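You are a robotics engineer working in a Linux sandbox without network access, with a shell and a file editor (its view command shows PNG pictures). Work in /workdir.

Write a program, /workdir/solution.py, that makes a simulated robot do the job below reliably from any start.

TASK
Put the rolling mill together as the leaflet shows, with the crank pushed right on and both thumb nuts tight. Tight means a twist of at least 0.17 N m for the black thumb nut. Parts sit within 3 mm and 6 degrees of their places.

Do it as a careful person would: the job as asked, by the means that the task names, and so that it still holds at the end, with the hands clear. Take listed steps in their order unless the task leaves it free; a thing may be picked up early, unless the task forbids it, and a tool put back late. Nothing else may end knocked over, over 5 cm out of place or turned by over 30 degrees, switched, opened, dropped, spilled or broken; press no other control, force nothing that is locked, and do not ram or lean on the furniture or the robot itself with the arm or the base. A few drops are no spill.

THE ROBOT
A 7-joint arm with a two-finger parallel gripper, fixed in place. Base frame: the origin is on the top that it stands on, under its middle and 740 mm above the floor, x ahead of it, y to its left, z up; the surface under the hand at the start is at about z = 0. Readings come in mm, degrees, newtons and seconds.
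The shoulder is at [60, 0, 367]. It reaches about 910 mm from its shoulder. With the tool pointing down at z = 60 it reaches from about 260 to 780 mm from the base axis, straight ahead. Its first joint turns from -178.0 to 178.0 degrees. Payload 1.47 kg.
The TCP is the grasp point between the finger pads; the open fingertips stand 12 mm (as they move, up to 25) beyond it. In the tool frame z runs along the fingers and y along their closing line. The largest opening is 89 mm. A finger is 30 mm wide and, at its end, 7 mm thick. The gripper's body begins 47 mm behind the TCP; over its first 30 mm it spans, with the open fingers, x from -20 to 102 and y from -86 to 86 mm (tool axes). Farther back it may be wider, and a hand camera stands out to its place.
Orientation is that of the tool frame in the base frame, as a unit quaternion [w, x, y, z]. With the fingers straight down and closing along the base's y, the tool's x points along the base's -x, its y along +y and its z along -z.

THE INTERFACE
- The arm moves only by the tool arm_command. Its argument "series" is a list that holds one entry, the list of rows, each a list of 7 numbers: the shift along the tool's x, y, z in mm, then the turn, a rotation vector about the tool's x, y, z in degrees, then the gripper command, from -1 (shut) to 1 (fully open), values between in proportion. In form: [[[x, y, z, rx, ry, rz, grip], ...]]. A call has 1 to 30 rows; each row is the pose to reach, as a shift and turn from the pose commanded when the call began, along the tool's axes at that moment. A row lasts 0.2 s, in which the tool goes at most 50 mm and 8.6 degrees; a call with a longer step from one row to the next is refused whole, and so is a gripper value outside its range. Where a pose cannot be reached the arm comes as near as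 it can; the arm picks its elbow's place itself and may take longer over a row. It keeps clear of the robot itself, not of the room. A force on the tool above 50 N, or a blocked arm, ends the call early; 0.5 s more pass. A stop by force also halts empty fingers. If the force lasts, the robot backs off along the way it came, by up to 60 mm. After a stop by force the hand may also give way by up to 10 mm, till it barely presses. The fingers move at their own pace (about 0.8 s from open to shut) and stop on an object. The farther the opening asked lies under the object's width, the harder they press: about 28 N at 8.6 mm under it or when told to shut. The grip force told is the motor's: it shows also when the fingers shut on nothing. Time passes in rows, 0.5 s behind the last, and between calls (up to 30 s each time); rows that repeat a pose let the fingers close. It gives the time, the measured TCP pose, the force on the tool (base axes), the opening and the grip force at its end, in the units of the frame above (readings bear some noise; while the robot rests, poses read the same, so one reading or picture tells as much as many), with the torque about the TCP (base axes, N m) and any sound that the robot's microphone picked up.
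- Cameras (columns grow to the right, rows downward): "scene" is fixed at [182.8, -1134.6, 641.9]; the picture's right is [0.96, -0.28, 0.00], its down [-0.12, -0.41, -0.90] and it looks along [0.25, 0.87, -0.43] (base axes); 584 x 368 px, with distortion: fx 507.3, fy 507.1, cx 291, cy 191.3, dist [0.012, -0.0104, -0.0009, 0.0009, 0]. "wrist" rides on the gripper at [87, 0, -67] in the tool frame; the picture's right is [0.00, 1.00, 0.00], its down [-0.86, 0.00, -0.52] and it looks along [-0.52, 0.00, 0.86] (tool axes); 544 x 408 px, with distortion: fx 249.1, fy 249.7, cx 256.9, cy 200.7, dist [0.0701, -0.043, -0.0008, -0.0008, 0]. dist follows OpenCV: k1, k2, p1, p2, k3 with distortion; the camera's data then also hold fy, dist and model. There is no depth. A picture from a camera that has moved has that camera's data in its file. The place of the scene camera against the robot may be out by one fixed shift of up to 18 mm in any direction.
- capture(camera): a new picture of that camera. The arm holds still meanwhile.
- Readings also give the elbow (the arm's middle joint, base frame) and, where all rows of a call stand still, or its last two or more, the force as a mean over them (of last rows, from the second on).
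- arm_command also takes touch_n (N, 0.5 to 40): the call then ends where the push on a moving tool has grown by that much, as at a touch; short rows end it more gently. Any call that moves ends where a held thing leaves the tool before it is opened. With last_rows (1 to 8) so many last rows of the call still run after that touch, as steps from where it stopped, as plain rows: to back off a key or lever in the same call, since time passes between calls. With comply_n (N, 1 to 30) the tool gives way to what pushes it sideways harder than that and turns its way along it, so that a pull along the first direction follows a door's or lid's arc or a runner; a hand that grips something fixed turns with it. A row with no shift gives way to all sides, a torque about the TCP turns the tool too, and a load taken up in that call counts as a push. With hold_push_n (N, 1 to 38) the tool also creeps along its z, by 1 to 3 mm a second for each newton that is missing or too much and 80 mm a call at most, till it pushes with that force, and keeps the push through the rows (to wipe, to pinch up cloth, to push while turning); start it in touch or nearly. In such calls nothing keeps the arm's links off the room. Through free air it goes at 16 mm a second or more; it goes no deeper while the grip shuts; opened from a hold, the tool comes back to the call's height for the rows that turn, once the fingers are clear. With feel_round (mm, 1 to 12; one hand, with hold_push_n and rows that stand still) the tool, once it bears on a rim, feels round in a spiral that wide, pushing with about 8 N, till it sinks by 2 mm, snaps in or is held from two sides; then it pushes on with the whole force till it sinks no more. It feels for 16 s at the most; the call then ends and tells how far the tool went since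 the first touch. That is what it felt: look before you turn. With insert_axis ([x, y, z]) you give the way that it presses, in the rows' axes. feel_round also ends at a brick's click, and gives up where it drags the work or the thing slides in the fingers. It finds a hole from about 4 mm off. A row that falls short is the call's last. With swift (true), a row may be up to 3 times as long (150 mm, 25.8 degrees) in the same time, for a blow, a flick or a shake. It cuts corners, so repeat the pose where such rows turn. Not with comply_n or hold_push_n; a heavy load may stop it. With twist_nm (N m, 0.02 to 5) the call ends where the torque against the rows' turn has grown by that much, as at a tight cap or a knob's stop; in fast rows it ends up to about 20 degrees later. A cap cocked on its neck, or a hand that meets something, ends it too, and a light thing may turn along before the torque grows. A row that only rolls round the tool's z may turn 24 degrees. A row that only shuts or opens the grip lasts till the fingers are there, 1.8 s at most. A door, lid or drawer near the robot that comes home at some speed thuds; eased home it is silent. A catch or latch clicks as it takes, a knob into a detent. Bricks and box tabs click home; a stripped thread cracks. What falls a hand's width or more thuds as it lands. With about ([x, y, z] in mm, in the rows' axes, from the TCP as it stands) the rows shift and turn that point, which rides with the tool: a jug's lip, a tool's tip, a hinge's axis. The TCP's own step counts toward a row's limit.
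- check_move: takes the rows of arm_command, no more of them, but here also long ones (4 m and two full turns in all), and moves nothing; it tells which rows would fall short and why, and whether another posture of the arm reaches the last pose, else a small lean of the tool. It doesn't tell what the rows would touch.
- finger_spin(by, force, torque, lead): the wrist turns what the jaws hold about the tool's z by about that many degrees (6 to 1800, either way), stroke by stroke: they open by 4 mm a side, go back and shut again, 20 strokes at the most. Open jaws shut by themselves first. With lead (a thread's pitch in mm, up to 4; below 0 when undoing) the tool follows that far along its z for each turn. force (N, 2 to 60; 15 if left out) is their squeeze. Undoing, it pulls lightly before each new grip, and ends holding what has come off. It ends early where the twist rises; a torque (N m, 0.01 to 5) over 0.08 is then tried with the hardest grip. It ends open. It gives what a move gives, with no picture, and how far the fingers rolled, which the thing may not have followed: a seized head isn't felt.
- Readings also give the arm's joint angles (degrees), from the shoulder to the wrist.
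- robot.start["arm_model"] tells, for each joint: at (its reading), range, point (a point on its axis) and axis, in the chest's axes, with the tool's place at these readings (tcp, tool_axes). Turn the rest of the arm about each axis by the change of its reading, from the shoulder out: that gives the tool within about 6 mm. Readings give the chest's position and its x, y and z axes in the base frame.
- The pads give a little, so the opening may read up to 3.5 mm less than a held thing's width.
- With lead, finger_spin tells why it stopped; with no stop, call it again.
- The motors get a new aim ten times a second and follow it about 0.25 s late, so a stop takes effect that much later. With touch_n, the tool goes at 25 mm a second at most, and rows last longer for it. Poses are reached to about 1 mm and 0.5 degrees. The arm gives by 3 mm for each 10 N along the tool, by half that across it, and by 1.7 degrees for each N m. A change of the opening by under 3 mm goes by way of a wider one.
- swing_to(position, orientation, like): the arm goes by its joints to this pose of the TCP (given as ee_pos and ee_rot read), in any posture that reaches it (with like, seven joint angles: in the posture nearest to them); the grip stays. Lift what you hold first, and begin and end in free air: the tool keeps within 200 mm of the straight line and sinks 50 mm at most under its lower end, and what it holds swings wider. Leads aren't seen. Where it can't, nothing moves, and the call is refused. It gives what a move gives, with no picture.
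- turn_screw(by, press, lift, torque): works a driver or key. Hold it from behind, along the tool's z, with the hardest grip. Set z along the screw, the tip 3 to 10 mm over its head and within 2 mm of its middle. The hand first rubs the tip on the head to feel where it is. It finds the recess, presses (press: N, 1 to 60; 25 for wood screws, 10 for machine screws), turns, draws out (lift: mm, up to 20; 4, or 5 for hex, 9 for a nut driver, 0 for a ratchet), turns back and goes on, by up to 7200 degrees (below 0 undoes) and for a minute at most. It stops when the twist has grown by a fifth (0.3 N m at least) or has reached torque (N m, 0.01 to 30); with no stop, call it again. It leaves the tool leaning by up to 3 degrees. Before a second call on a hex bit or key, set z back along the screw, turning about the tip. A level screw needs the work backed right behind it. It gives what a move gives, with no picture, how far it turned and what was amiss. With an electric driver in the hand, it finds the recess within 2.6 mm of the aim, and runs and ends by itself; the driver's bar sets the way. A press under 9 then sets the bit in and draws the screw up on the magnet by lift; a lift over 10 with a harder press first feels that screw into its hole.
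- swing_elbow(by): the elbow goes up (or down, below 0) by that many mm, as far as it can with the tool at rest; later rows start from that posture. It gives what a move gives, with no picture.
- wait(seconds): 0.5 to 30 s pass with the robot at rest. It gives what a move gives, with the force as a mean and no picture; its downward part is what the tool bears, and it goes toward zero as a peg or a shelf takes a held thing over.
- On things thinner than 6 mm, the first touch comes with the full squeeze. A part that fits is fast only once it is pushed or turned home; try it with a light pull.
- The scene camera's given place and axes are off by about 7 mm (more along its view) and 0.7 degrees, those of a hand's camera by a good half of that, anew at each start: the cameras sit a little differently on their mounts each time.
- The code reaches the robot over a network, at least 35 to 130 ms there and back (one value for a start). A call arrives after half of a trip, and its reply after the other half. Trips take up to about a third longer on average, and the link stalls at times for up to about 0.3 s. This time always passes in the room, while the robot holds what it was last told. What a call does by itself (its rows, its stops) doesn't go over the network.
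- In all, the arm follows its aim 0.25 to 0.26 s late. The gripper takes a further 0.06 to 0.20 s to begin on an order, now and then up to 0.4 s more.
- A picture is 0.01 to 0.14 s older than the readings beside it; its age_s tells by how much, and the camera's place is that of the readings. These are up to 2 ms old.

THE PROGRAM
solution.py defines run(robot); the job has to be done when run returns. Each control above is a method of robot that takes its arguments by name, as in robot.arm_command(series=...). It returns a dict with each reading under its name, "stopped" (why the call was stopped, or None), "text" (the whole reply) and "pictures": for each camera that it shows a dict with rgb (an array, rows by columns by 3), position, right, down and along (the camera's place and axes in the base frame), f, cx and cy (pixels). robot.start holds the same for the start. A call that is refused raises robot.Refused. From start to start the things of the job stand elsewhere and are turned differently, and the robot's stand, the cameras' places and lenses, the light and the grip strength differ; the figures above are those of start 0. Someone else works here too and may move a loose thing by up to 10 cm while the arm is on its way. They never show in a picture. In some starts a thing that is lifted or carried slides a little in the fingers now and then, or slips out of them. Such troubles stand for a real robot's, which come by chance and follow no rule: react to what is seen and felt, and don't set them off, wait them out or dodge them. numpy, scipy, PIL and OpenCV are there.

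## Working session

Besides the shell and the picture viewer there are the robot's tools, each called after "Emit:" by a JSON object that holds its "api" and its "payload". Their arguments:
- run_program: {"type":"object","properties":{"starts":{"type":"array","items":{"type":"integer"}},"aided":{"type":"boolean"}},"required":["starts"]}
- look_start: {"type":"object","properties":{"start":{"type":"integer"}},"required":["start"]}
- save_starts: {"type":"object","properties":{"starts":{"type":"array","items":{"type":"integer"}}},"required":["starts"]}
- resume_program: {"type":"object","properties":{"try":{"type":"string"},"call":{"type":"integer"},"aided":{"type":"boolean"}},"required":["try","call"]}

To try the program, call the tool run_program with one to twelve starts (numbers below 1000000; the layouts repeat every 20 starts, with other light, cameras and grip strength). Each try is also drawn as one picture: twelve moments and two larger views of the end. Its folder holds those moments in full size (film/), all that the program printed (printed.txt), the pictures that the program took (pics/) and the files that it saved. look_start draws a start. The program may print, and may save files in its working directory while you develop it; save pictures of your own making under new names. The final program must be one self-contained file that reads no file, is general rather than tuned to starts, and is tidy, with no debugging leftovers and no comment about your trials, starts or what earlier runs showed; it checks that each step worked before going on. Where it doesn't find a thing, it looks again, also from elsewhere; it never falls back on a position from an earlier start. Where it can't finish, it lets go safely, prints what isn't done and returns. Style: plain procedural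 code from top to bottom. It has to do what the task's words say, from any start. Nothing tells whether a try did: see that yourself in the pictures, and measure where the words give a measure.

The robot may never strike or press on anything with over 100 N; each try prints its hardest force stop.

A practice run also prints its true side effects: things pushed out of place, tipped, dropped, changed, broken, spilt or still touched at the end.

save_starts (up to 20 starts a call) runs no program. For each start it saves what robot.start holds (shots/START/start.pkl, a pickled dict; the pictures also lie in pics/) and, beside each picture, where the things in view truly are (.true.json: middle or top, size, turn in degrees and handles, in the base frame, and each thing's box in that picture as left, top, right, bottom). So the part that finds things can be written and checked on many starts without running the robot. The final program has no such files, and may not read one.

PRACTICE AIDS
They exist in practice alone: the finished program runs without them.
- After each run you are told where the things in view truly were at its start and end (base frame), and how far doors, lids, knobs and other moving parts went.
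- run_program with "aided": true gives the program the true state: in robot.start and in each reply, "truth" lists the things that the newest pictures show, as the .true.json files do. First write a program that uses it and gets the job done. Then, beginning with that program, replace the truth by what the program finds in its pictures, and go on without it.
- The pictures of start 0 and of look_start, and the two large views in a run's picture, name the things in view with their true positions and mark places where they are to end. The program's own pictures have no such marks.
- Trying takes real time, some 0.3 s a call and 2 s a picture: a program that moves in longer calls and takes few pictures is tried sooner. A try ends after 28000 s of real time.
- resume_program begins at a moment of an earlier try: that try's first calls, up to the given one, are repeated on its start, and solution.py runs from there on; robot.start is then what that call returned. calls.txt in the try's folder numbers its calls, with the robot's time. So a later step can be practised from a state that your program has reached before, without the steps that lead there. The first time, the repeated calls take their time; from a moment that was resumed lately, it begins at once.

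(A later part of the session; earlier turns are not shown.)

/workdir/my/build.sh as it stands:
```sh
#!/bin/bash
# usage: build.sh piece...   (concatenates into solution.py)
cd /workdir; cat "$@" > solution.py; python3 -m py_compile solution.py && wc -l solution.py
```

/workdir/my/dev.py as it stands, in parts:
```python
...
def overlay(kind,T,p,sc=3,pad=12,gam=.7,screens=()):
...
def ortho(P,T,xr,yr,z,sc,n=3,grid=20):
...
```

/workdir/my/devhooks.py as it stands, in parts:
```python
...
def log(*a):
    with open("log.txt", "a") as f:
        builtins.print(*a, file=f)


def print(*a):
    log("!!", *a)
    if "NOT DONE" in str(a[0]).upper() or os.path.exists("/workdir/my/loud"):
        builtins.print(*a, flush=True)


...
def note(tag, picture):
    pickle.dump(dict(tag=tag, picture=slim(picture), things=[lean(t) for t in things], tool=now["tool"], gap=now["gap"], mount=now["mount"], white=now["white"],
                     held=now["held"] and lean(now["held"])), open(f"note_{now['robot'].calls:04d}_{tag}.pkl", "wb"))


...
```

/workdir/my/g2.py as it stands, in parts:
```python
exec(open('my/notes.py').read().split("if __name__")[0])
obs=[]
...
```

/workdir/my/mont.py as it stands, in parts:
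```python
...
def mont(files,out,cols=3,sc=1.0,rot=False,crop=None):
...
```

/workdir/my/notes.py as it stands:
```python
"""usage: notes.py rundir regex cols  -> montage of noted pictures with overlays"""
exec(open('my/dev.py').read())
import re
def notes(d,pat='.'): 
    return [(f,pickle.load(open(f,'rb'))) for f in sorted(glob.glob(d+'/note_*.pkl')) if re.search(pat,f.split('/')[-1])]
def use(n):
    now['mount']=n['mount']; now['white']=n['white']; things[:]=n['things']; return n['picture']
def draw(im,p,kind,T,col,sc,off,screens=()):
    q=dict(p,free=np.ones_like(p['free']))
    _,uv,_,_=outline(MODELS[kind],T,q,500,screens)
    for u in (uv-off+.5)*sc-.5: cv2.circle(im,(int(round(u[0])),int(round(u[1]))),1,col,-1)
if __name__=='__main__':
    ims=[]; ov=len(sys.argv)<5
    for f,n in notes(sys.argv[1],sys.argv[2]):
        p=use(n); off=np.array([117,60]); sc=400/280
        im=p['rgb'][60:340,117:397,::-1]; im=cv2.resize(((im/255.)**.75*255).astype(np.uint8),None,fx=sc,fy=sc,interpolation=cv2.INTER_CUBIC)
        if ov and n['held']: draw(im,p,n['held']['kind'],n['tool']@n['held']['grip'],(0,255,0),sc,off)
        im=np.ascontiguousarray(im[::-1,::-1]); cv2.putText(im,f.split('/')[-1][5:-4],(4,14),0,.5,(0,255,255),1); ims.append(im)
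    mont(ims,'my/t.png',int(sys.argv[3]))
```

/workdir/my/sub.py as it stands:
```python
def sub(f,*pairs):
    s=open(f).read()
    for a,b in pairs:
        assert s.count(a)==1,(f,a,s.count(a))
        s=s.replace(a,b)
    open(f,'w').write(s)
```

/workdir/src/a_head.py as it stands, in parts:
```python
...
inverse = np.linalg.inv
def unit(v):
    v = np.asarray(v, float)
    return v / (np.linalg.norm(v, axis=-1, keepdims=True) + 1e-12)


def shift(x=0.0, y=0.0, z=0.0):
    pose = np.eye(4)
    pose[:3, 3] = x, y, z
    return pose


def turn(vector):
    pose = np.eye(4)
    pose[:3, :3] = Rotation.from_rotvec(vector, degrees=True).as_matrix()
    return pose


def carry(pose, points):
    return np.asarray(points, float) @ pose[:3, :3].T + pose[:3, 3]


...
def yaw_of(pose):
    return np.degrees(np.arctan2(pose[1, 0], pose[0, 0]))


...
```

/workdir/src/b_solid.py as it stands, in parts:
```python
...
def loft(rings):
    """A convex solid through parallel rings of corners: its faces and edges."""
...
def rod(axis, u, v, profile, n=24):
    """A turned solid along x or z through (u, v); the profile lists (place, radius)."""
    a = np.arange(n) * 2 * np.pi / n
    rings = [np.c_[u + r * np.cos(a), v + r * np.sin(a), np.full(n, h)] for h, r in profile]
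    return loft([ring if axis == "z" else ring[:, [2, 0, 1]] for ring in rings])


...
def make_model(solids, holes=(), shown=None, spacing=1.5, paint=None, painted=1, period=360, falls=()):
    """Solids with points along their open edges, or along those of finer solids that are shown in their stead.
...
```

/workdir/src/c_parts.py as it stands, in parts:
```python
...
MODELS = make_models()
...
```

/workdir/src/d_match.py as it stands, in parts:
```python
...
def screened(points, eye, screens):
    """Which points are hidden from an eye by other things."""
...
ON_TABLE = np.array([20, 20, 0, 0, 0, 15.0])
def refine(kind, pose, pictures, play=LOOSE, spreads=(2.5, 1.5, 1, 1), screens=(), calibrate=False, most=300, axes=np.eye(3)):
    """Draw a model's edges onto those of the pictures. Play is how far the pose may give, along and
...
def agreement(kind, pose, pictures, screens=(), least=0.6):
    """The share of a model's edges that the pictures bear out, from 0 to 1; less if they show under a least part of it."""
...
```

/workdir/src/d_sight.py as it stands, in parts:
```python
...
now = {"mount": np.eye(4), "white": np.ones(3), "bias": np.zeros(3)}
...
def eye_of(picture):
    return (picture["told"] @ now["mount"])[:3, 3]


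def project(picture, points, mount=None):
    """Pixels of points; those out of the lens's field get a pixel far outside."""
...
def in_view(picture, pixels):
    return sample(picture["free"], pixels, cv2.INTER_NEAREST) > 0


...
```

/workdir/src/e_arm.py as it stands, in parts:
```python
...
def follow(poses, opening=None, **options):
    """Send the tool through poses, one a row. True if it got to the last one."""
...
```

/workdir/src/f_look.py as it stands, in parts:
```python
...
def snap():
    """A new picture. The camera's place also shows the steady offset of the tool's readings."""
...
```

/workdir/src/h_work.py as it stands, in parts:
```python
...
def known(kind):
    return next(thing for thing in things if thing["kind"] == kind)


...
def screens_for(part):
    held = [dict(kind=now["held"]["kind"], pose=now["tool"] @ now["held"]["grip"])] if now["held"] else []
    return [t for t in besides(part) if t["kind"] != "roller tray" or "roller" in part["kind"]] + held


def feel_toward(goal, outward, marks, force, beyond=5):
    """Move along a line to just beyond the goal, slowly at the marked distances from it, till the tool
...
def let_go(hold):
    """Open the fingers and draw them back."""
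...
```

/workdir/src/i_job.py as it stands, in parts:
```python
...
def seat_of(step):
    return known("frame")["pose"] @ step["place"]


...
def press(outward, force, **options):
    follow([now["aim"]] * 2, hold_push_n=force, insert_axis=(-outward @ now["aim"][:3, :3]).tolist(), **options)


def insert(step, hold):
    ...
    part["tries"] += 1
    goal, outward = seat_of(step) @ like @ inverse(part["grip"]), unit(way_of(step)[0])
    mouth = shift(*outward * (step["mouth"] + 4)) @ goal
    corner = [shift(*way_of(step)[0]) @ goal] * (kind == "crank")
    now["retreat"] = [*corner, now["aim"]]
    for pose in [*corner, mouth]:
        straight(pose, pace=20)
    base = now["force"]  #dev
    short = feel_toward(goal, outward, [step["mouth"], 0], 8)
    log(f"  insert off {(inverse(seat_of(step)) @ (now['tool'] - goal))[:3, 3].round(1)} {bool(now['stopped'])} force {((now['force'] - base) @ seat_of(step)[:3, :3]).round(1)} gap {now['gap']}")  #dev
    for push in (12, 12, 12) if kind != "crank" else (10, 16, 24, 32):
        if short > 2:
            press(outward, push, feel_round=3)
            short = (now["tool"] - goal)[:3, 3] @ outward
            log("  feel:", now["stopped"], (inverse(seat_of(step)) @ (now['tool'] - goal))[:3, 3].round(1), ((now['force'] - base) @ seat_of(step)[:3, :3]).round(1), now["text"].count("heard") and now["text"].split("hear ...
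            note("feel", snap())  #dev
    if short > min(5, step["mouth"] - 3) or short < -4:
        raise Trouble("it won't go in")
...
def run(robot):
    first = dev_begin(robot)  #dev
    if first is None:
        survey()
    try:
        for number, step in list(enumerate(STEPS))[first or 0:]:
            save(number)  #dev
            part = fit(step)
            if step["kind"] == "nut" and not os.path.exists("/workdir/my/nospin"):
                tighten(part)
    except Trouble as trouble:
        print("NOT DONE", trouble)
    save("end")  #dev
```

```bash
cd /workdir; cat $(ls -d runs/* | tail -1)/log.txt | cut -c1-260
```

```text
  examine nut [642. -53.   8.] [(0.82, [642.0, -54.0, 8.0], 1)]
 nut aside=False cost 0.5 lean 1 call 243 t=362
  confirm flat=True merit 0.89 moved 0.8 [0.8 1.7] tilt 0
  grasp off [0.  1.  1.7] gap 24.6 of 25 force [-0.06  0.18 -0.28]
  grip 0.49 [-0.1  0.4 -0. ] 0.2 0.49 [ 0.1  0.3 -0.2] 1.1 
  grip 0.56 [-0.2  0.1  0. ] 0.2 0.58 [-1.1  0.   1.1] 0.7 
  frame merit 0.74 moved [0.2 0.3] 0.4
  insert off [0.3 0.  5.4] True force [-0.8 -0.5  0.1] gap 24.6
  feel: stopped in row 2: it sank and bears again, or is held from two sides; the commanded pose is now the measured one [-1.3 -0.1 -0.1] [-2.7  0.7  7.2] 0
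  after merit 0.78
  sits [-0.4 -0.1  0.1] 0.6
  sits [-0.  0.  0.] 0.0
  examine nut [828.  82.   8.] [(0.79, [828.0, 81.0, 9.0], 12)]
 nut aside=True cost 7.3 lean 27 call 263 t=394
  confirm flat=False merit 0.79 moved 0.5 [0.3 1. ] tilt 12
  grasp off [-0.5 -0.3 -0.5] gap 22.7 of 25 force [ 0.3  -0.47  0.5 ]
  grip 0.52 [ 0.5  0.3 -0. ] 0.1 0.67 [-4.8  0.4  3.8] -10.1 SLID
  put down short -2.7 True force [-0.1  0.1  0.1]
 nut aside=False cost 0.5 lean 0 call 277 t=422
  confirm flat=True merit 0.88 moved 1.1 [1.1 1.3] tilt 0
  grasp off [0.3 0.7 0.4] gap 23.2 of 25 force [-0.24 -0.07  0.04]
  grip 0.61 [-0.7  0.1 -0. ] -0.1 0.61 [-1.5  0.1  0.8] -1.0 
  grip 0.69 [ 0.   0.3 -0. ] 0.2 0.73 [-1.4  0.2  1.6] -0.3 
  frame merit 0.82 moved [ 0.5 -0.1] 0.1
  insert off [ 0.3 -0.5  5.6] True force [-0.8  0.2 -0.6] gap 23.2
  feel: stopped in row 2: it sank and bears again, or is held from two sides; the commanded pose is now the measured one [-2.2  0.6 -0.2] [-0.7 -0.1  6.3] 0
  after merit 0.80
  sits [-0.4  0.1  0.7] 1.2
  sits [0. 0. 0.] 0.0
  examine gear [660.  74.  19.] [(0.58, [660.0, 74.0, 21.0], 1)]
 gear aside=False cost 2.1 lean 1 call 297 t=452
  confirm flat=True merit 0.67 moved 0.4 [0.4 1.1] tilt 0
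  grasp off [ 0.5 -0.2  0.9] gap 46.5 of 48 force [-0.11  0.01 -0.01]
  grip 0.61 [-0.3  0.4  0. ] 0.5 0.61 [-0.   0.4 -0.3] 1.0 
  grip 0.65 [-0.1 -0.   0. ] 0.1 0.65 [-0.1 -0.  -0. ] 0.2 
  plate merit 0.63 moved [ 1.2 -0.4] 0.1
  insert off [-0.4 -0.5  0.1] True force [ 0.1 -0.2  0.7] gap 46.5
  after merit 0.67
  sits [-0.1 -0.5 -0.9] 0.7
  sits [0. 0. 0.] 0.0
  examine gear [721. 135.  21.] [(0.64, [720.0, 134.0, 21.0], 1)]
 gear aside=False cost 2.1 lean 1 call 315 t=480
  confirm flat=True merit 0.62 moved 1.1 [1.1 1. ] tilt 0
  grasp off [ 0.4 -0.   0.3] gap 44.9 of 48 force [-0.35 -0.2   0.23]
  grip 0.48 [-0.5  0.4  0. ] 0.4 0.49 [-1.1  0.3  0.6] 0.2 
  grip 0.63 [-0.1  0.1  0. ] -0.2 0.64 [-0.2  0.1  0. ] -0.6 
  plate merit 0.64 moved [-0.  -0.2] -0.3
  insert off [ 0.9 -0.5  0. ] True force [-0.4  0.9  0.9] gap 44.9
  after merit 0.66
  sits [ 1.  -0.1 -1.2] 0.7
  sits [0. 0. 0.] 0.0
  examine handle [776. 234.  34.] [(0.63, [776.0, 234.0, 34.0], 1), (0.27, [805.0, 244.0, 27.0], 104)]
 handle aside=False cost 2.1 lean 20 call 334 t=514
  confirm flat=True merit 0.63 moved 1.4 [1.4 1.2] tilt 0
  grasp off [ 0.1 -0.6  0.5] gap 14.9 of 15 force [0.21 0.11 0.1 ]
  grip 0.42 [-0.   0.3 -0. ] -0.4 0.51 [-0.6  0.2 -0.4] 5.1 SLID
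  grip 0.51 [ 0.3  0.1 -0. ] 0.3 0.50 [0.2 0.1 0.1] 0.6 
  plate merit 0.63 moved [-0.5  0.4] -0.2
  insert off [ 1.   0.5 14.8] True force [ 0.2  0.1 -0.1] gap 14.9
  feel: stopped in row 2: it sank and bears again, or is held from two sides; the commanded pose is now the measured one [0.9 0.1 0.1] [0.1 0.1 4.8] 0
  after merit 0.58
  sits [ 0.1  1.8 -0.6] 2.5
  sits [-0.  0.  0.] 0.0
SWING [10.1  0.2] [ 25.  79.   5.  20.  -5.  81. -88.] [ 26.  77.   0.  25.  -0.  78. -89.]
  examine crank [722. 301.  38.] [(0.62, [721.0, 301.0, 36.0], 1), (0.45, [725.0, 275.0, 38.0], 17)]
 crank aside=False cost 5.3 lean 26 call 355 t=546
  confirm flat=True merit 0.61 moved 1.3 [1.3 0.8] tilt 0
  grasp off [ 0.3 -0.8  1.2] gap 21.0 of 22 force [0.12 0.05 0.14]
  grip 0.47 [-1.5  1.   0. ] 0.2 0.49 [-2.3  0.9  1. ] 0.3 
  grip 0.44 [ 0.1 -0.4  0. ] 0.2 0.46 [-0.8 -0.5  0.8] 0.1 
  frame merit 0.60 moved [2.  0.6] -0.9
  insert off [-4.2  0.3  0.4] False force [ 1.3 -1.3 -0.7] gap 21.0
!! crank: it won't go in
  grip 0.44 [-0.   0.1 -0. ] 0.1 0.46 [-0.5 -0.   0.5] 0.2 
  frame merit 0.62 moved [-0.2  0.2] 0.1
  insert off [-4.5 -0.2  0.4] False force [1.1 0.6 0.3] gap 21.0
!! crank: it won't go in
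  put down short 0.6 True force [-0.5  0.2  0.9]
  examine crank [ 341. -312.   37.] [(0.63, [341.0, -314.0, 37.0], 0), (0.44, [317.0, -307.0, 38.0], 18)]
 crank aside=False cost 1.6 lean 20 call 384 t=597
  confirm flat=True merit 0.69 moved 1.1 [1.1 0.3] tilt 0
  grasp off [ 1.  -0.4  0. ] gap 22.2 of 22 force [0.13 0.04 0.24]
  grip 0.37 [-0.8  0.4 -0. ] 0.9 0.40 [-1.4  0.3  0.5] 2.0 
  grip 0.43 [ 0.6 -0.1  0. ] -0.1 0.45 [-0.9 -0.1  1.4] -1.2 
  frame merit 0.53 moved [-0.6  0.5] -0.4
  insert off [-4.5 -0.2  0.2] False force [ 2.6 -1.4 -1.7] gap 22.2
!! crank: it won't go in
  grip 0.42 [ 0.2 -0.1 -0. ] -0.2 0.43 [-1.2 -0.   1.3] -1.2 
  frame merit 0.58 moved [ 0.7 -0.8] 0.7
  insert off [-4.7 -0.  -0.2] False force [ 3.2 -0.3  0. ] gap 22.2
!! crank: it won't go in
  put down short 0.4 True force [ 1.  -0.1  0.6]
  examine crank [ 429. -240.   37.] [(0.64, [428.0, -240.0, 36.0], 1), (0.43, [405.0, -233.0, 37.0], 18)]
 crank aside=False cost 1.6 lean 19 call 413 t=645
  confirm flat=True merit 0.66 moved 0.9 [0.9 0.8] tilt 0
  grasp off [0.4 0.2 0.1] gap 21.9 of 22 force [-0.11  0.13  0.1 ]
  grip 0.35 [-0.7  0.6  0. ] 0.7 0.39 [-1.8  0.4  1.1] 1.7 
  grip 0.41 [ 0.4 -0.   0. ] 0.1 0.41 [ 0.3 -0.1  0.2] 0.2 
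  frame merit 0.68 moved [-2.5 -1.8] 2.4
  insert off [-3.2  0.1  0.3] False force [ 3.1  0.2 -0.1] gap 21.9
  after merit 0.56
  sits [-0.5  0.2 -0.5] 1.9
  sits [-0.  0.  0.] 0.0
```

```bash
cd /workdir; export OMP_NUM_THREADS=1; ls runs/020_start11 | grep -v "^note_0[23][0-4]" | tr '\n' ' '; cat > my/show.py <<'EOF'
"""usage: show.py rundir regex cols scale [kinds,comma]  -> full pictures with overlays of the held part and kinds"""
exec(open('my/notes.py').read().split("if __name__")[0])
ims=[]; sc=float(sys.argv[4]); kinds=sys.argv[5].split(',') if len(sys.argv)>5 else []
for f,n in notes(sys.argv[1],sys.argv[2]):
    p=use(n); off=np.array([0,0])
    im=p['rgb'][:,:,::-1]; im=cv2.resize(((im/255.)**.75*255).astype(np.uint8),None,fx=sc,fy=sc,interpolation=cv2.INTER_CUBIC if sc>1 else cv2.INTER_AREA)
    if n['held'] and 'held' in kinds: draw(im,p,n['held']['kind'],n['tool']@n['held']['grip'],(0,255,0),sc,off)
    for t in things:
        if t['kind'].split()[0] in kinds: draw(im,p,t['kind'],t['pose'],(0,255,255),sc,off,[o for o in things if o is not t and 'tray' not in o['kind']])
    im=np.ascontiguousarray(im[::-1,::-1]); cv2.putText(im,f.split('/')[-1][5:-4],(4,14),0,.5,(0,255,255),1); ims.append(im)
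mont(ims,'my/t.png',int(sys.argv[3]))
EOF
python3 my/show.py runs/020_start11 '036[4-6]_hover|042._(hover|after)|0336_before' 2 1.2 held,frame
```

```text
calls.txt film film.png log.txt note_0252_hover.pkl note_0256_feel.pkl note_0259_after.pkl note_0263_examine.pkl note_0263_examine2.pkl note_0266_before.pkl note_0270_closed.pkl note_0273_aside.pkl note_0279_before.pkl note_0283_closed.pkl note_0286_hover.pkl note_0290_feel.pkl note_0293_after.pkl note_0297_examine.pkl note_0297_examine2.pkl note_0299_before.pkl note_0350_after.pkl note_0355_examine.pkl note_0355_examine2.pkl note_0357_before.pkl note_0361_closed.pkl note_0364_hover.pkl note_0370_hover.pkl note_0376_aside.pkl note_0384_examine.pkl note_0384_examine2.pkl note_0386_before.pkl note_0390_closed.pkl note_0393_hover.pkl note_0399_hover.pkl note_0405_aside.pkl note_0413_examine.pkl note_0413_examine2.pkl note_0415_before.pkl note_0419_closed.pkl note_0422_hover.pkl note_0428_after.pkl pics printed.txt solution.py state_10_239.pkl state_11_259.pkl state_12_293.pkl state_13_311.pkl state_14_329.pkl state_15_350.pkl state_end_428.pkl trace.txt 
```

View /workdir/my/t.png

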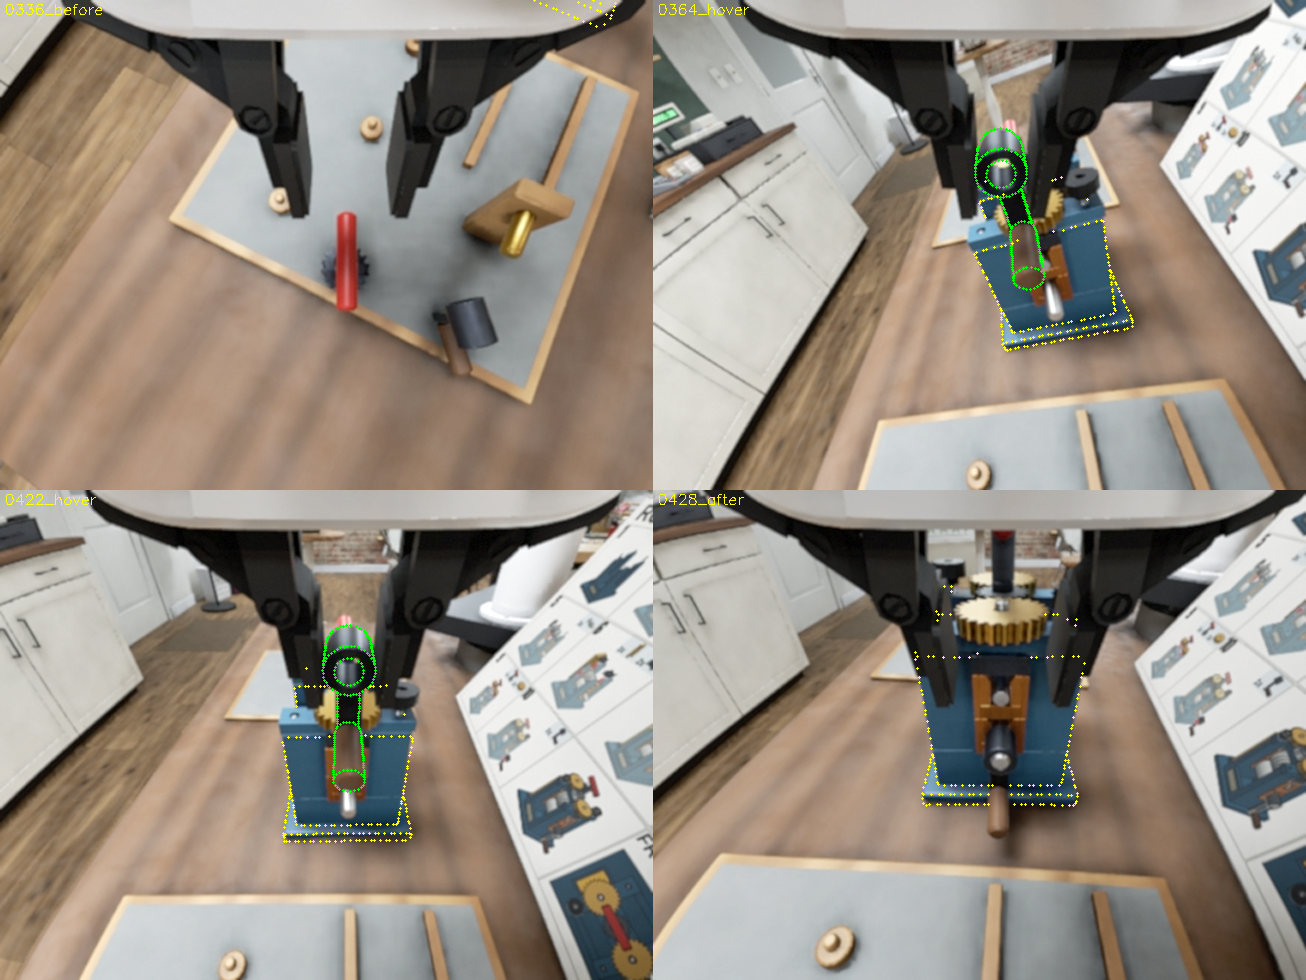

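```bash
cd /workdir; cp src/i_job.py my/i_exp.py; python3 - <<'EOF'
exec(open('my/sub.py').read())
sub('my/i_exp.py',('''    short = feel_toward(goal, outward, [step["mouth"], 0], 8)
''','''    short = feel_toward(shift(*outward*8) @ goal, outward, [step["mouth"]], 8, 0)
    S = seat_of(step)
    log("short", short)
    if short > 3:
        press(outward, 8, feel_round=3)
        log("feel", now["stopped"], (inverse(S) @ (now['tool'] - goal))[:3, 3].round(1))
    for d in list(range(8, -13, -2)) + [-8, -4, -2, 0, 2, 4]:
        if d < 0 and (now['force'] - base) @ outward > 25 and d < (now["tool"] - goal)[:3, 3] @ outward: continue
        follow([shift(*outward * d) @ goal] * 4)
        pic = snap(); note("push", pic)
        F = refine("frame", known("frame")["pose"], [pic], ON_TABLE, (4, 2.5, 1.5, 1), screens_for(known("frame")), most=600)
        log(d, (inverse(S) @ (now['tool'] - goal))[:3, 3].round(1), ((now['force'] - base) @ S[:3, :3]).round(1), now["gap"], now["text"].count("heard") and now["text"].split("heard")[1], now["stopped"], (inverse(known("frame")["pose"]) @ F)[:2, 3].round(1))
    let_go(hold); note("after", snap())
    raise KeyboardInterrupt
'''),('except Trouble as trouble:\n        print("NOT','except (Trouble, KeyboardInterrupt) as trouble:\n        print("NOT'))
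EOF
echo /workdir/runs/020_start11/state_15_350.pkl > my/resume.txt; my/build.sh $(sed 's#src/i_job.py#my/i_exp.py#' my/pieces) my/devhooks.py
```

```text
1671 solution.py
```

Emit:
{"api": "resume_program", "payload": {"try": "runs/020_start11", "call": 350}}

```text
start 11: the program ran to its end; ended at 617 s after 54 calls; force stops 0; side effects: none; picture: runs/021_start11/film.png
truly, at the start (base frame, mm): rolling mill frame middle [482.0, 2.0, 74.0], turned 47.0 degrees; bronze bearing block middle [405.0, -129.0, 24.0], turned 103.0 degrees; bronze bearing block middle [453.0, -301.0, 20.0], turned -175.0 degrees; bronze bearing block middle [306.0, -397.0, 19.0], turned 88.0 degrees; bronze bearing block middle [294.0, -17.0, 20.0], turned -144.0 degrees; long shaft roller middle [264.0, -124.0, 28.0], turned 43.0 degrees; steel pressure block middle [601.0, -154.0, 6.0], turned -76.0 degrees; grooved roller middle [299.0, -181.0, 28.0], turned 43.0 degrees; steel pressure block middle [298.0, -285.0, 14.0], turned -70.0 degrees; yellow gear guard middle [386.0, 42.0, 54.0], turned -63.0 degrees; mill top plate middle [552.0, 164.0, 28.0], turned 24.0 degrees; brass adjusting gear middle [661.0, 74.0, 21.0], turned 45.0 degrees; brass adjusting gear middle [721.0, 134.0, 21.0], turned 45.0 degrees; red adjusting handle middle [776.0, 233.0, 34.0], turned 71.0 degrees; rolling mill crank middle [722.0, 301.0, 37.0], turned 86.0 degrees; black thumb nut middle [642.0, -53.0, 8.0], turned -141.0 degrees
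truly, at the end (base frame, mm): rolling mill frame middle [482.0, 2.0, 74.0], turned 47.0 degrees; bronze bearing block middle [519.0, 42.0, 66.0], turned -133.0 degrees; bronze bearing block middle [519.0, 43.0, 97.0], turned 47.0 degrees; long shaft roller middle [496.0, 19.0, 66.0], turned 48.0 degrees; steel pressure block middle [465.0, -16.0, 118.0], turned -134.0 degrees; grooved roller middle [488.0, 10.0, 97.0], turned 47.0 degrees; steel pressure block middle [519.0, 43.0, 118.0], turned -133.0 degrees; yellow gear guard middle [448.0, -32.0, 66.0], turned 47.0 degrees; mill top plate middle [491.0, 13.0, 138.0], turned 47.0 degrees; brass adjusting gear middle [459.0, 12.0, 141.0], turned 15.0 degrees; brass adjusting gear middle [719.0, 140.0, 21.0], turned 44.0 degrees; red adjusting handle middle [500.0, 13.0, 167.0], turned 49.0 degrees; rolling mill crank middle [549.0, 75.0, 47.0], turned 47.0 degrees; black thumb nut middle [490.0, 70.0, 150.0], turned -125.0 degrees; black thumb nut middle [830.0, 89.0, 9.0], turned -37.0 degrees; gear board middle [690.0, 169.0, 40.0], turned 44.0 degrees
NOT DONE
```

```bash
cd /workdir; cat $(ls -d runs/* | tail -1)/log.txt | cut -c1-260
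```

```text
SWING [16.3  0.3] [ 24.  79.  13.  19. -12.  82. -87.] [ 26.  77.   0.  25.  -0.  78. -89.]
  examine crank [722. 301.  38.] [(0.59, [721.0, 306.0, 36.0], 1), (0.48, [725.0, 282.0, 36.0], 18)]
 crank aside=False cost 6.0 lean 40 call 355 t=567
  confirm flat=True merit 0.55 moved 1.4 [1.4 1.1] tilt 0
  grasp off [ 0.7 -0.7 -0.1] gap 22.2 of 22 force [ 0.25 -0.31  0.33]
  grip 0.52 [-1.2  0.6  0. ] 0.2 0.54 [-2.   0.5  0.8] -0.3 
  grip 0.47 [-0.1  0.8  0. ] 0.1 0.46 [-1.2  0.5  1.5] -0.6 
  frame merit 0.56 moved [1.6 0.3] -0.0
short 0.7942449492783507
8 [8.8 0.2 0.8] [ 0.4 -0.5  0.3] 22.2 0 None [-1.6  1.8]
6 [ 7.  -0.9  0.3] [ 0.1 -0.1 -0. ] 22.2 0 None [-1.3  1.4]
4 [ 4.  -0.3  0.4] [ 0.1 -0.2  0.4] 22.2 0 None [-1.2  1.2]
2 [ 2.1 -0.8  0.1] [ 0.2 -0.3  0.7] 22.2 0 None [-0.7  0.9]
0 [ 0.7 -0.6  0.3] [ 0.2 -0.1  0.9] 22.2 0 None [-0.9  0.6]
-2 [-2.5 -0.4 -0. ] [-0.3 -0.8  1.5] 22.2 0 None [-0.6  0.6]
-4 [-4.1  0.   0.3] [ 0.2 -1.3  1.1] 22.2 0 None [-0.3  1. ]
-6 [-5.3  0.   0.5] [ 2.2 -2.5  0.4] 22.2 0 None [-0.3  0.9]
-8 [-5.6  0.1  0.2] [ 4.2 -2.1  1.2] 22.2 0 None [-0.1  0.8]
-10 [-6.6  0.3  0.5] [ 6.8 -3.1  0.6] 22.2 0 None [-0.5  0.9]
-12 [-6.9  0.3  0.8] [10.8 -5.5 -2.1] 22.2 0 None [-0.2  0.9]
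-8 [-6.8  0.3  0.9] [ 7.6 -3.9 -0.5] 22.2 0 None [-0.4  1. ]
-4 [-6.2 -0.2  0.3] [ 2.5 -2.1  1.4] 22.2 0 None [-0.3  0.9]
-2 [-5.7 -0.3 -0.1] [-0.7 -1.3  3.8] 22.2 0 None [0.  1.1]
0 [-3.4 -0.3  0.2] [-1.3 -1.   4.1] 22.2 0 None [-0.6  0.5]
2 [ 0.8 -0.2 -0.2] [-0.6 -0.3  4.2] 22.2 0 None [-0.2  0.9]
4 [ 3.4 -0.2 -0. ] [-0.3 -0.7  3.9] 22.2 0 None [-0.6  0.9]
!! NOT DONE 
```

```bash
cd /workdir; export OMP_NUM_THREADS=1
for d in runs/00[2-9]* runs/010*; do echo $d $(ls $d/pics | grep -c png); done | tr '\n' ';'; cat > my/l1.py <<'EOF'
exec(open('my/notes.py').read().split("if __name__")[0])
# rectify the leaflet from all noted pictures of run 020
ims=[]
N=notes('runs/020_start11','.')+notes('runs/016_start11','.')
use(N[0][1]); E=known('easel')['pose']
ang=np.degrees(np.arctan2(264,150))
B=E@shift(0,0,4)@turn(X*ang)
best=[]
for f,n in N:
    p=use(n); c=carry(B,np.array([[150.,50,0]]))
    if in_view(p,project(p,c))[0] and not screened(c,eye_of(p),[known('frame')])[0]:
        v=eye_of(p)-c[0]; best.append((np.linalg.norm(v)/abs(unit(v)@B[:3,2]),f,n))
best.sort(key=lambda b:b[0]); print([(round(b[0]),b[1][-20:]) for b in best[:6]])
for _,f,n in best[:2]:
    ims.append(ortho([use(n)],B,(90,215),(-5,110),0,5,grid=200))
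mont(ims,'my/t.png',2)
EOF
python3 my/l1.py
```

```text
runs/002_start1 2;runs/003_start2 14;runs/004_start7 5;runs/005_start7 14;runs/006_start7 35;runs/007_start12 18;runs/007_start5 18;runs/008_start7 2;runs/009_start0 2;runs/009_start5 2;runs/010_start0 3;runs/010_start5 3;[(255, 'note_0226_before.pkl'), (294, '1/note_0256_feel.pkl'), (316, '/note_0252_hover.pkl'), (316, '/note_0252_hover.pkl'), (330, '/note_0422_hover.pkl'), (330, '/note_0393_hover.pkl')]
```

View /workdir/my/t.png

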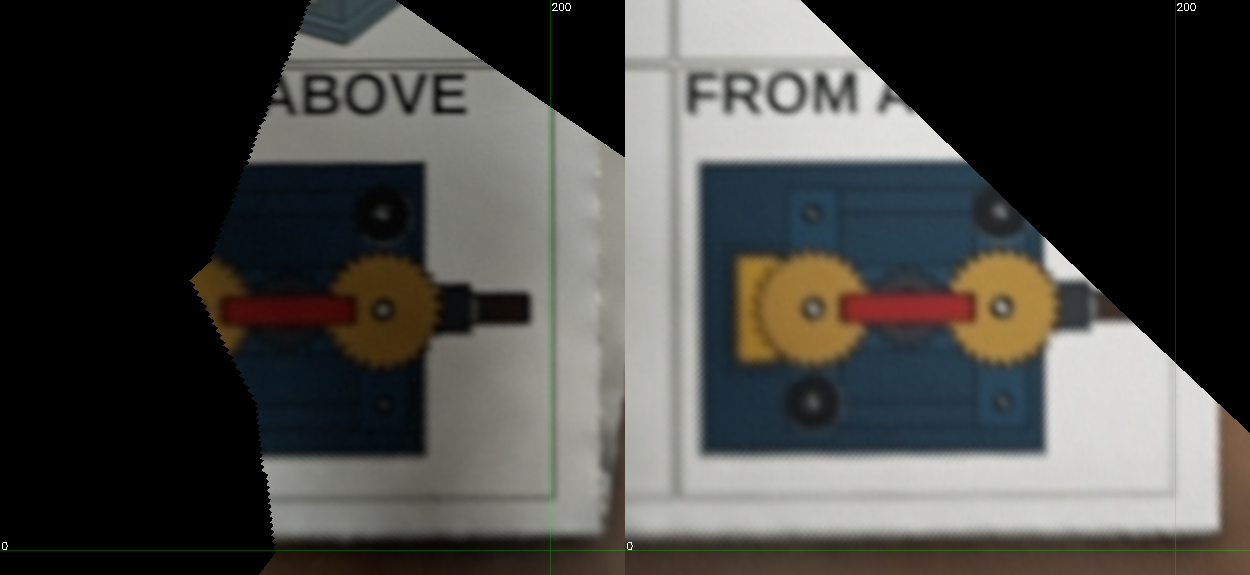

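```bash
cd /workdir; export OMP_NUM_THREADS=1; grep -E "(^| )35[1-4] " runs/020_start11/trace.txt | sed 's/chest position.*1.0\]\]//; s/ft_force.*gripper_force//; s/np.float64//g' | cut -c1-520; cat > my/g3.py <<'EOF'
exec(open('my/notes.py').read().split("if __name__")[0])
ims=[]
N=notes('runs/020_start11','033[3-9]_(exam|bef)|034._(closed|hover)|0350')
for f,n in N:
    p=use(n); p=dict(p,free=np.ones_like(p['free']))
    T=n['tool']@n['held']['grip'] if n['held'] else [t for t in things if t['kind']=='handle'][0]['pose']
    if not n['held']: T=refine('handle',T,[p],ON_TABLE)
    print(f[-18:],T[:3,3].round(1),yaw_of(T).round(1),agreement('handle',T,[p]).round(2))
    ims.append(cv2.resize(overlay('handle',T,p,sc=400,gam=.55),(400,400)))
mont(ims,'my/t.png',3)
EOF
python3 my/g3.py
```

```text
ERR [-2.86, -2.65, 9.89] [0.21, -0.12, -0.03] 351 arm_command {} rows=11 | clock: 543.0 | ee_pos: [714.0, 312.7, 147.2] | ee_rot: [0.0, 0.542, 0.841, 0.002] | : 0.0 | joint angles: [24.6, 78.9, 5.2, 20.3, -5.1, 80.6, -88.0] | elbow: [328.3, 127.2, 373.2] | out of reach, approached as far as the arm can: row 11 (row 11: the arm is stretched; short by 12.0 mm and 0.0 degrees) | joints allow a turn about the tool's z of: [270.0, -90.0] | 
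352 swing_to {'position': [715.528588947754, 314.2060888949467, 137.66053374759673], 'orientation': [(4.442567468020571e-17), (0.541259237231914), (0.8408557772359815), (1.4464361050946485e-16)], 'like': [25.604027990690927, 77.21722536418906, 0.003462174235587965, 25.0, -0.012687732798533007, 77.50252955669997, -88.85953826502039]} rows=0 | clock: 543.9 | ee_pos: [713.6, 313.2, 137.2] | ee_rot: [0.0, 0.542, 0.841, 0.0] | : 0.0 | joint angles: [24.8, 77.2, 3.3, 25.0, -3.3, 77.8, -88.1] | elbow: [332.2, 127.4, 381.5
353 capture {'camera': 'wrist'} rows=0 | taken
ERR [-0.35, -0.48, 0.24] [-0.23, -0.1, 0.15] 354 arm_command {} rows=8 | clock: 546.2 | ee_pos: [707.5, 302.0, 137.7] | ee_rot: [0.001, 0.047, 0.999, -0.002] | : 0.0 | joint angles: [20.8, 67.8, 10.9, 42.9, -10.9, 70.1, -145.9] | elbow: [330.2, 112.7, 426.6] | joints allow a turn about the tool's z of: [340.0, -30.0] | 
e_0334_examine.pkl [777.3 235.2   8.2] 71.8 0.57
_0334_examine2.pkl [776.3 233.6   8.2] 71.7 0.64
te_0336_before.pkl [775.2 235.9   8. ] 71.5 0.59
te_0340_closed.pkl [775.3 235.5   8. ] -108.3 0.3
ote_0343_hover.pkl [495.3  13.7 163. ] -133.1 0.38
ote_0350_after.pkl [491.7  14.  136. ] -133.0 0.51
```

View /workdir/my/t.png

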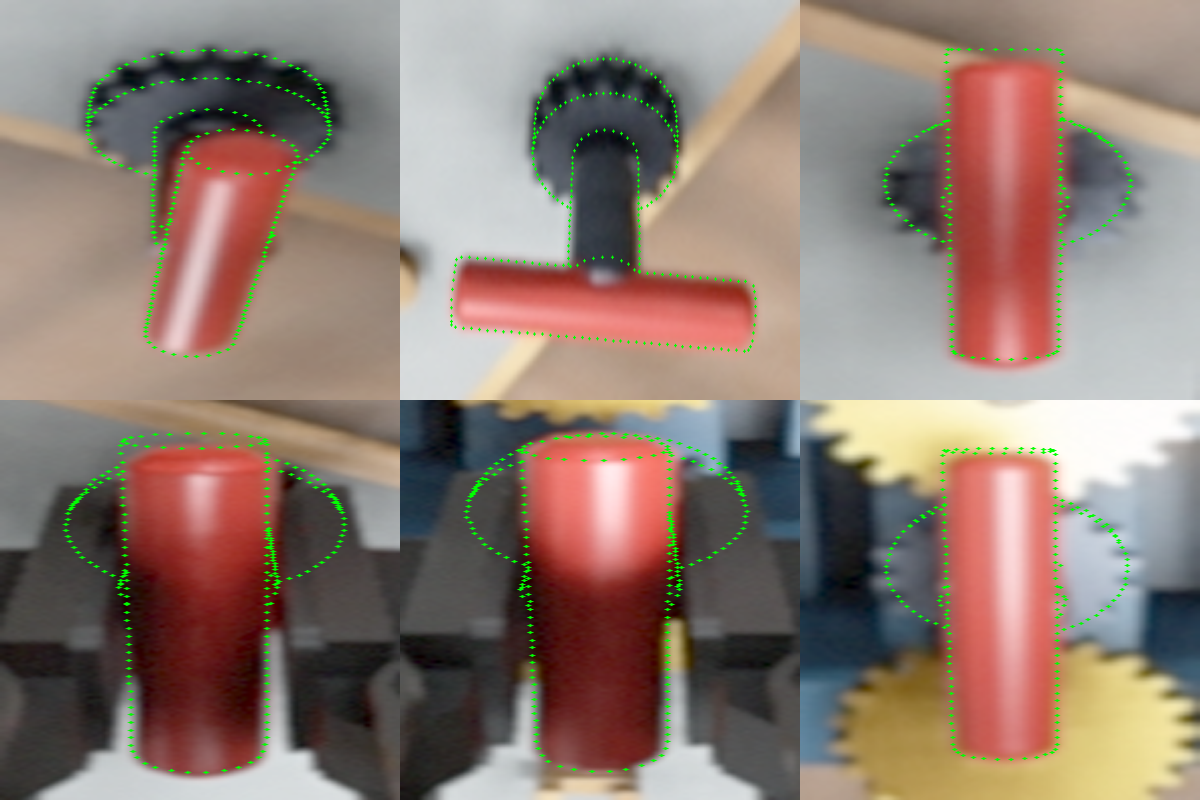

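```bash
cd /workdir; export OMP_NUM_THREADS=1; cat > my/g4.py <<'EOF'
exec(open('my/notes.py').read().split("if __name__")[0])
obs=[]
for f,n in notes('runs/020_start11','033[3-9]_(exam|bef)|0350'):
    p=use(n); T=[t for t in things if t['kind']=='handle'][0]['pose']
    T=shift(*T[:2,3],8 if T[2,3]<50 else 136)@turn(Z*yaw_of(T)); obs.append((p,T))
for f,n in notes('runs/020_start11','035[5]_exam')+notes('runs/018_start11','0306_exam'):
    p=use(n); T=obs[1][1]
    if in_view(p,project(p,T[None,:3,3]))[0]: obs.append((p,T))
print(len(obs))
def cog2(teeth, root, tip, ph):
    pitch = 360 / teeth
    tooth = [(root, -.4), (tip, -.13), (tip, .13), (root, .4)]
    bars = [[[carry(turn(Z * (side + pitch * (k + ph + aside))), (r, 0, z)) for side in (0, 180) for r, aside in tooth] for z in (0, 10)] for k in range(teeth // 2)]
    return [rod("z", 0, 0, [(0, root), (10, root)])] + [loft(bar) for bar in bars]
def score(L,zb,rb,ch,rs,root,tip,ph,show=0):
    top=[rod("x", 0, zb, [(-L, rb-ch),(-L+ch,rb),(L-ch,rb), (L, rb-ch)], 16), rod("z", 0, 0, [(10, rs), (42, rs)], 16)]
    MODELS['handle']=make_model(top+[rod("z", 0, 0, [(0, 16), (10, 16)])],shown=top+cog2(16,root,tip,ph),paint='red',period=180)
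    o=[]
    for p,T in obs:
        P=refine('handle',T,[p],ON_TABLE,(2.5,1.5,1,1),most=600); o.append(agreement('handle',P,[p]))
        if show: print(P[:2,3].round(1),yaw_of(P).round(1),o[-1].round(2))
    return np.mean(o)
x=[28,46.4,6,.5,7.2,14.6,17.5,.35]
for ph in np.arange(0,1,.125): x[-1]=ph; print(ph,score(*x).round(3),end='; ')
x[-1]=.35; st=[.3,.3,.15,.3,.2,.4,.3,.05]; best=score(*x); print(best)
for it in range(3):
  for i in range(8):
    for s in (1,-1):
        y=list(x); y[i]+=s*st[i]
        if y[3]<=0: continue
        v=score(*y)
        if v>best: best,x=v,y; break
  print(best,np.round(x,2))
score(*x,show=1)
EOF
time python3 my/g4.py
```

```text
8
0.0 0.349; 0.125 0.398; 0.25 0.438; 0.375 0.441; 0.5 0.39; 0.625 0.366; 0.75 0.334; 0.875 0.33; 0.44144541365876955
0.44509614645571927 [28.   46.1   6.    0.2   7.2  14.6  17.5   0.35]
0.44509614645571927 [28.   46.1   6.    0.2   7.2  14.6  17.5   0.35]
0.44509614645571927 [28.   46.1   6.    0.2   7.2  14.6  17.5   0.35]
[776.6 235.4] 71.4 0.61
[776.1 233.4] 70.9 0.62
[775.3 233.7] 71.6 0.67
[491.4  13.5] -133.1 0.6
[776.9 234.9] 71.3 0.08
[775.2 236.4] 61.6 0.04
[776.1 233.6] 71.5 0.31
[775.9 233.6] 70.8 0.63
real	0m6.934s
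user	0m6.834s
sys	0m0.060s
```

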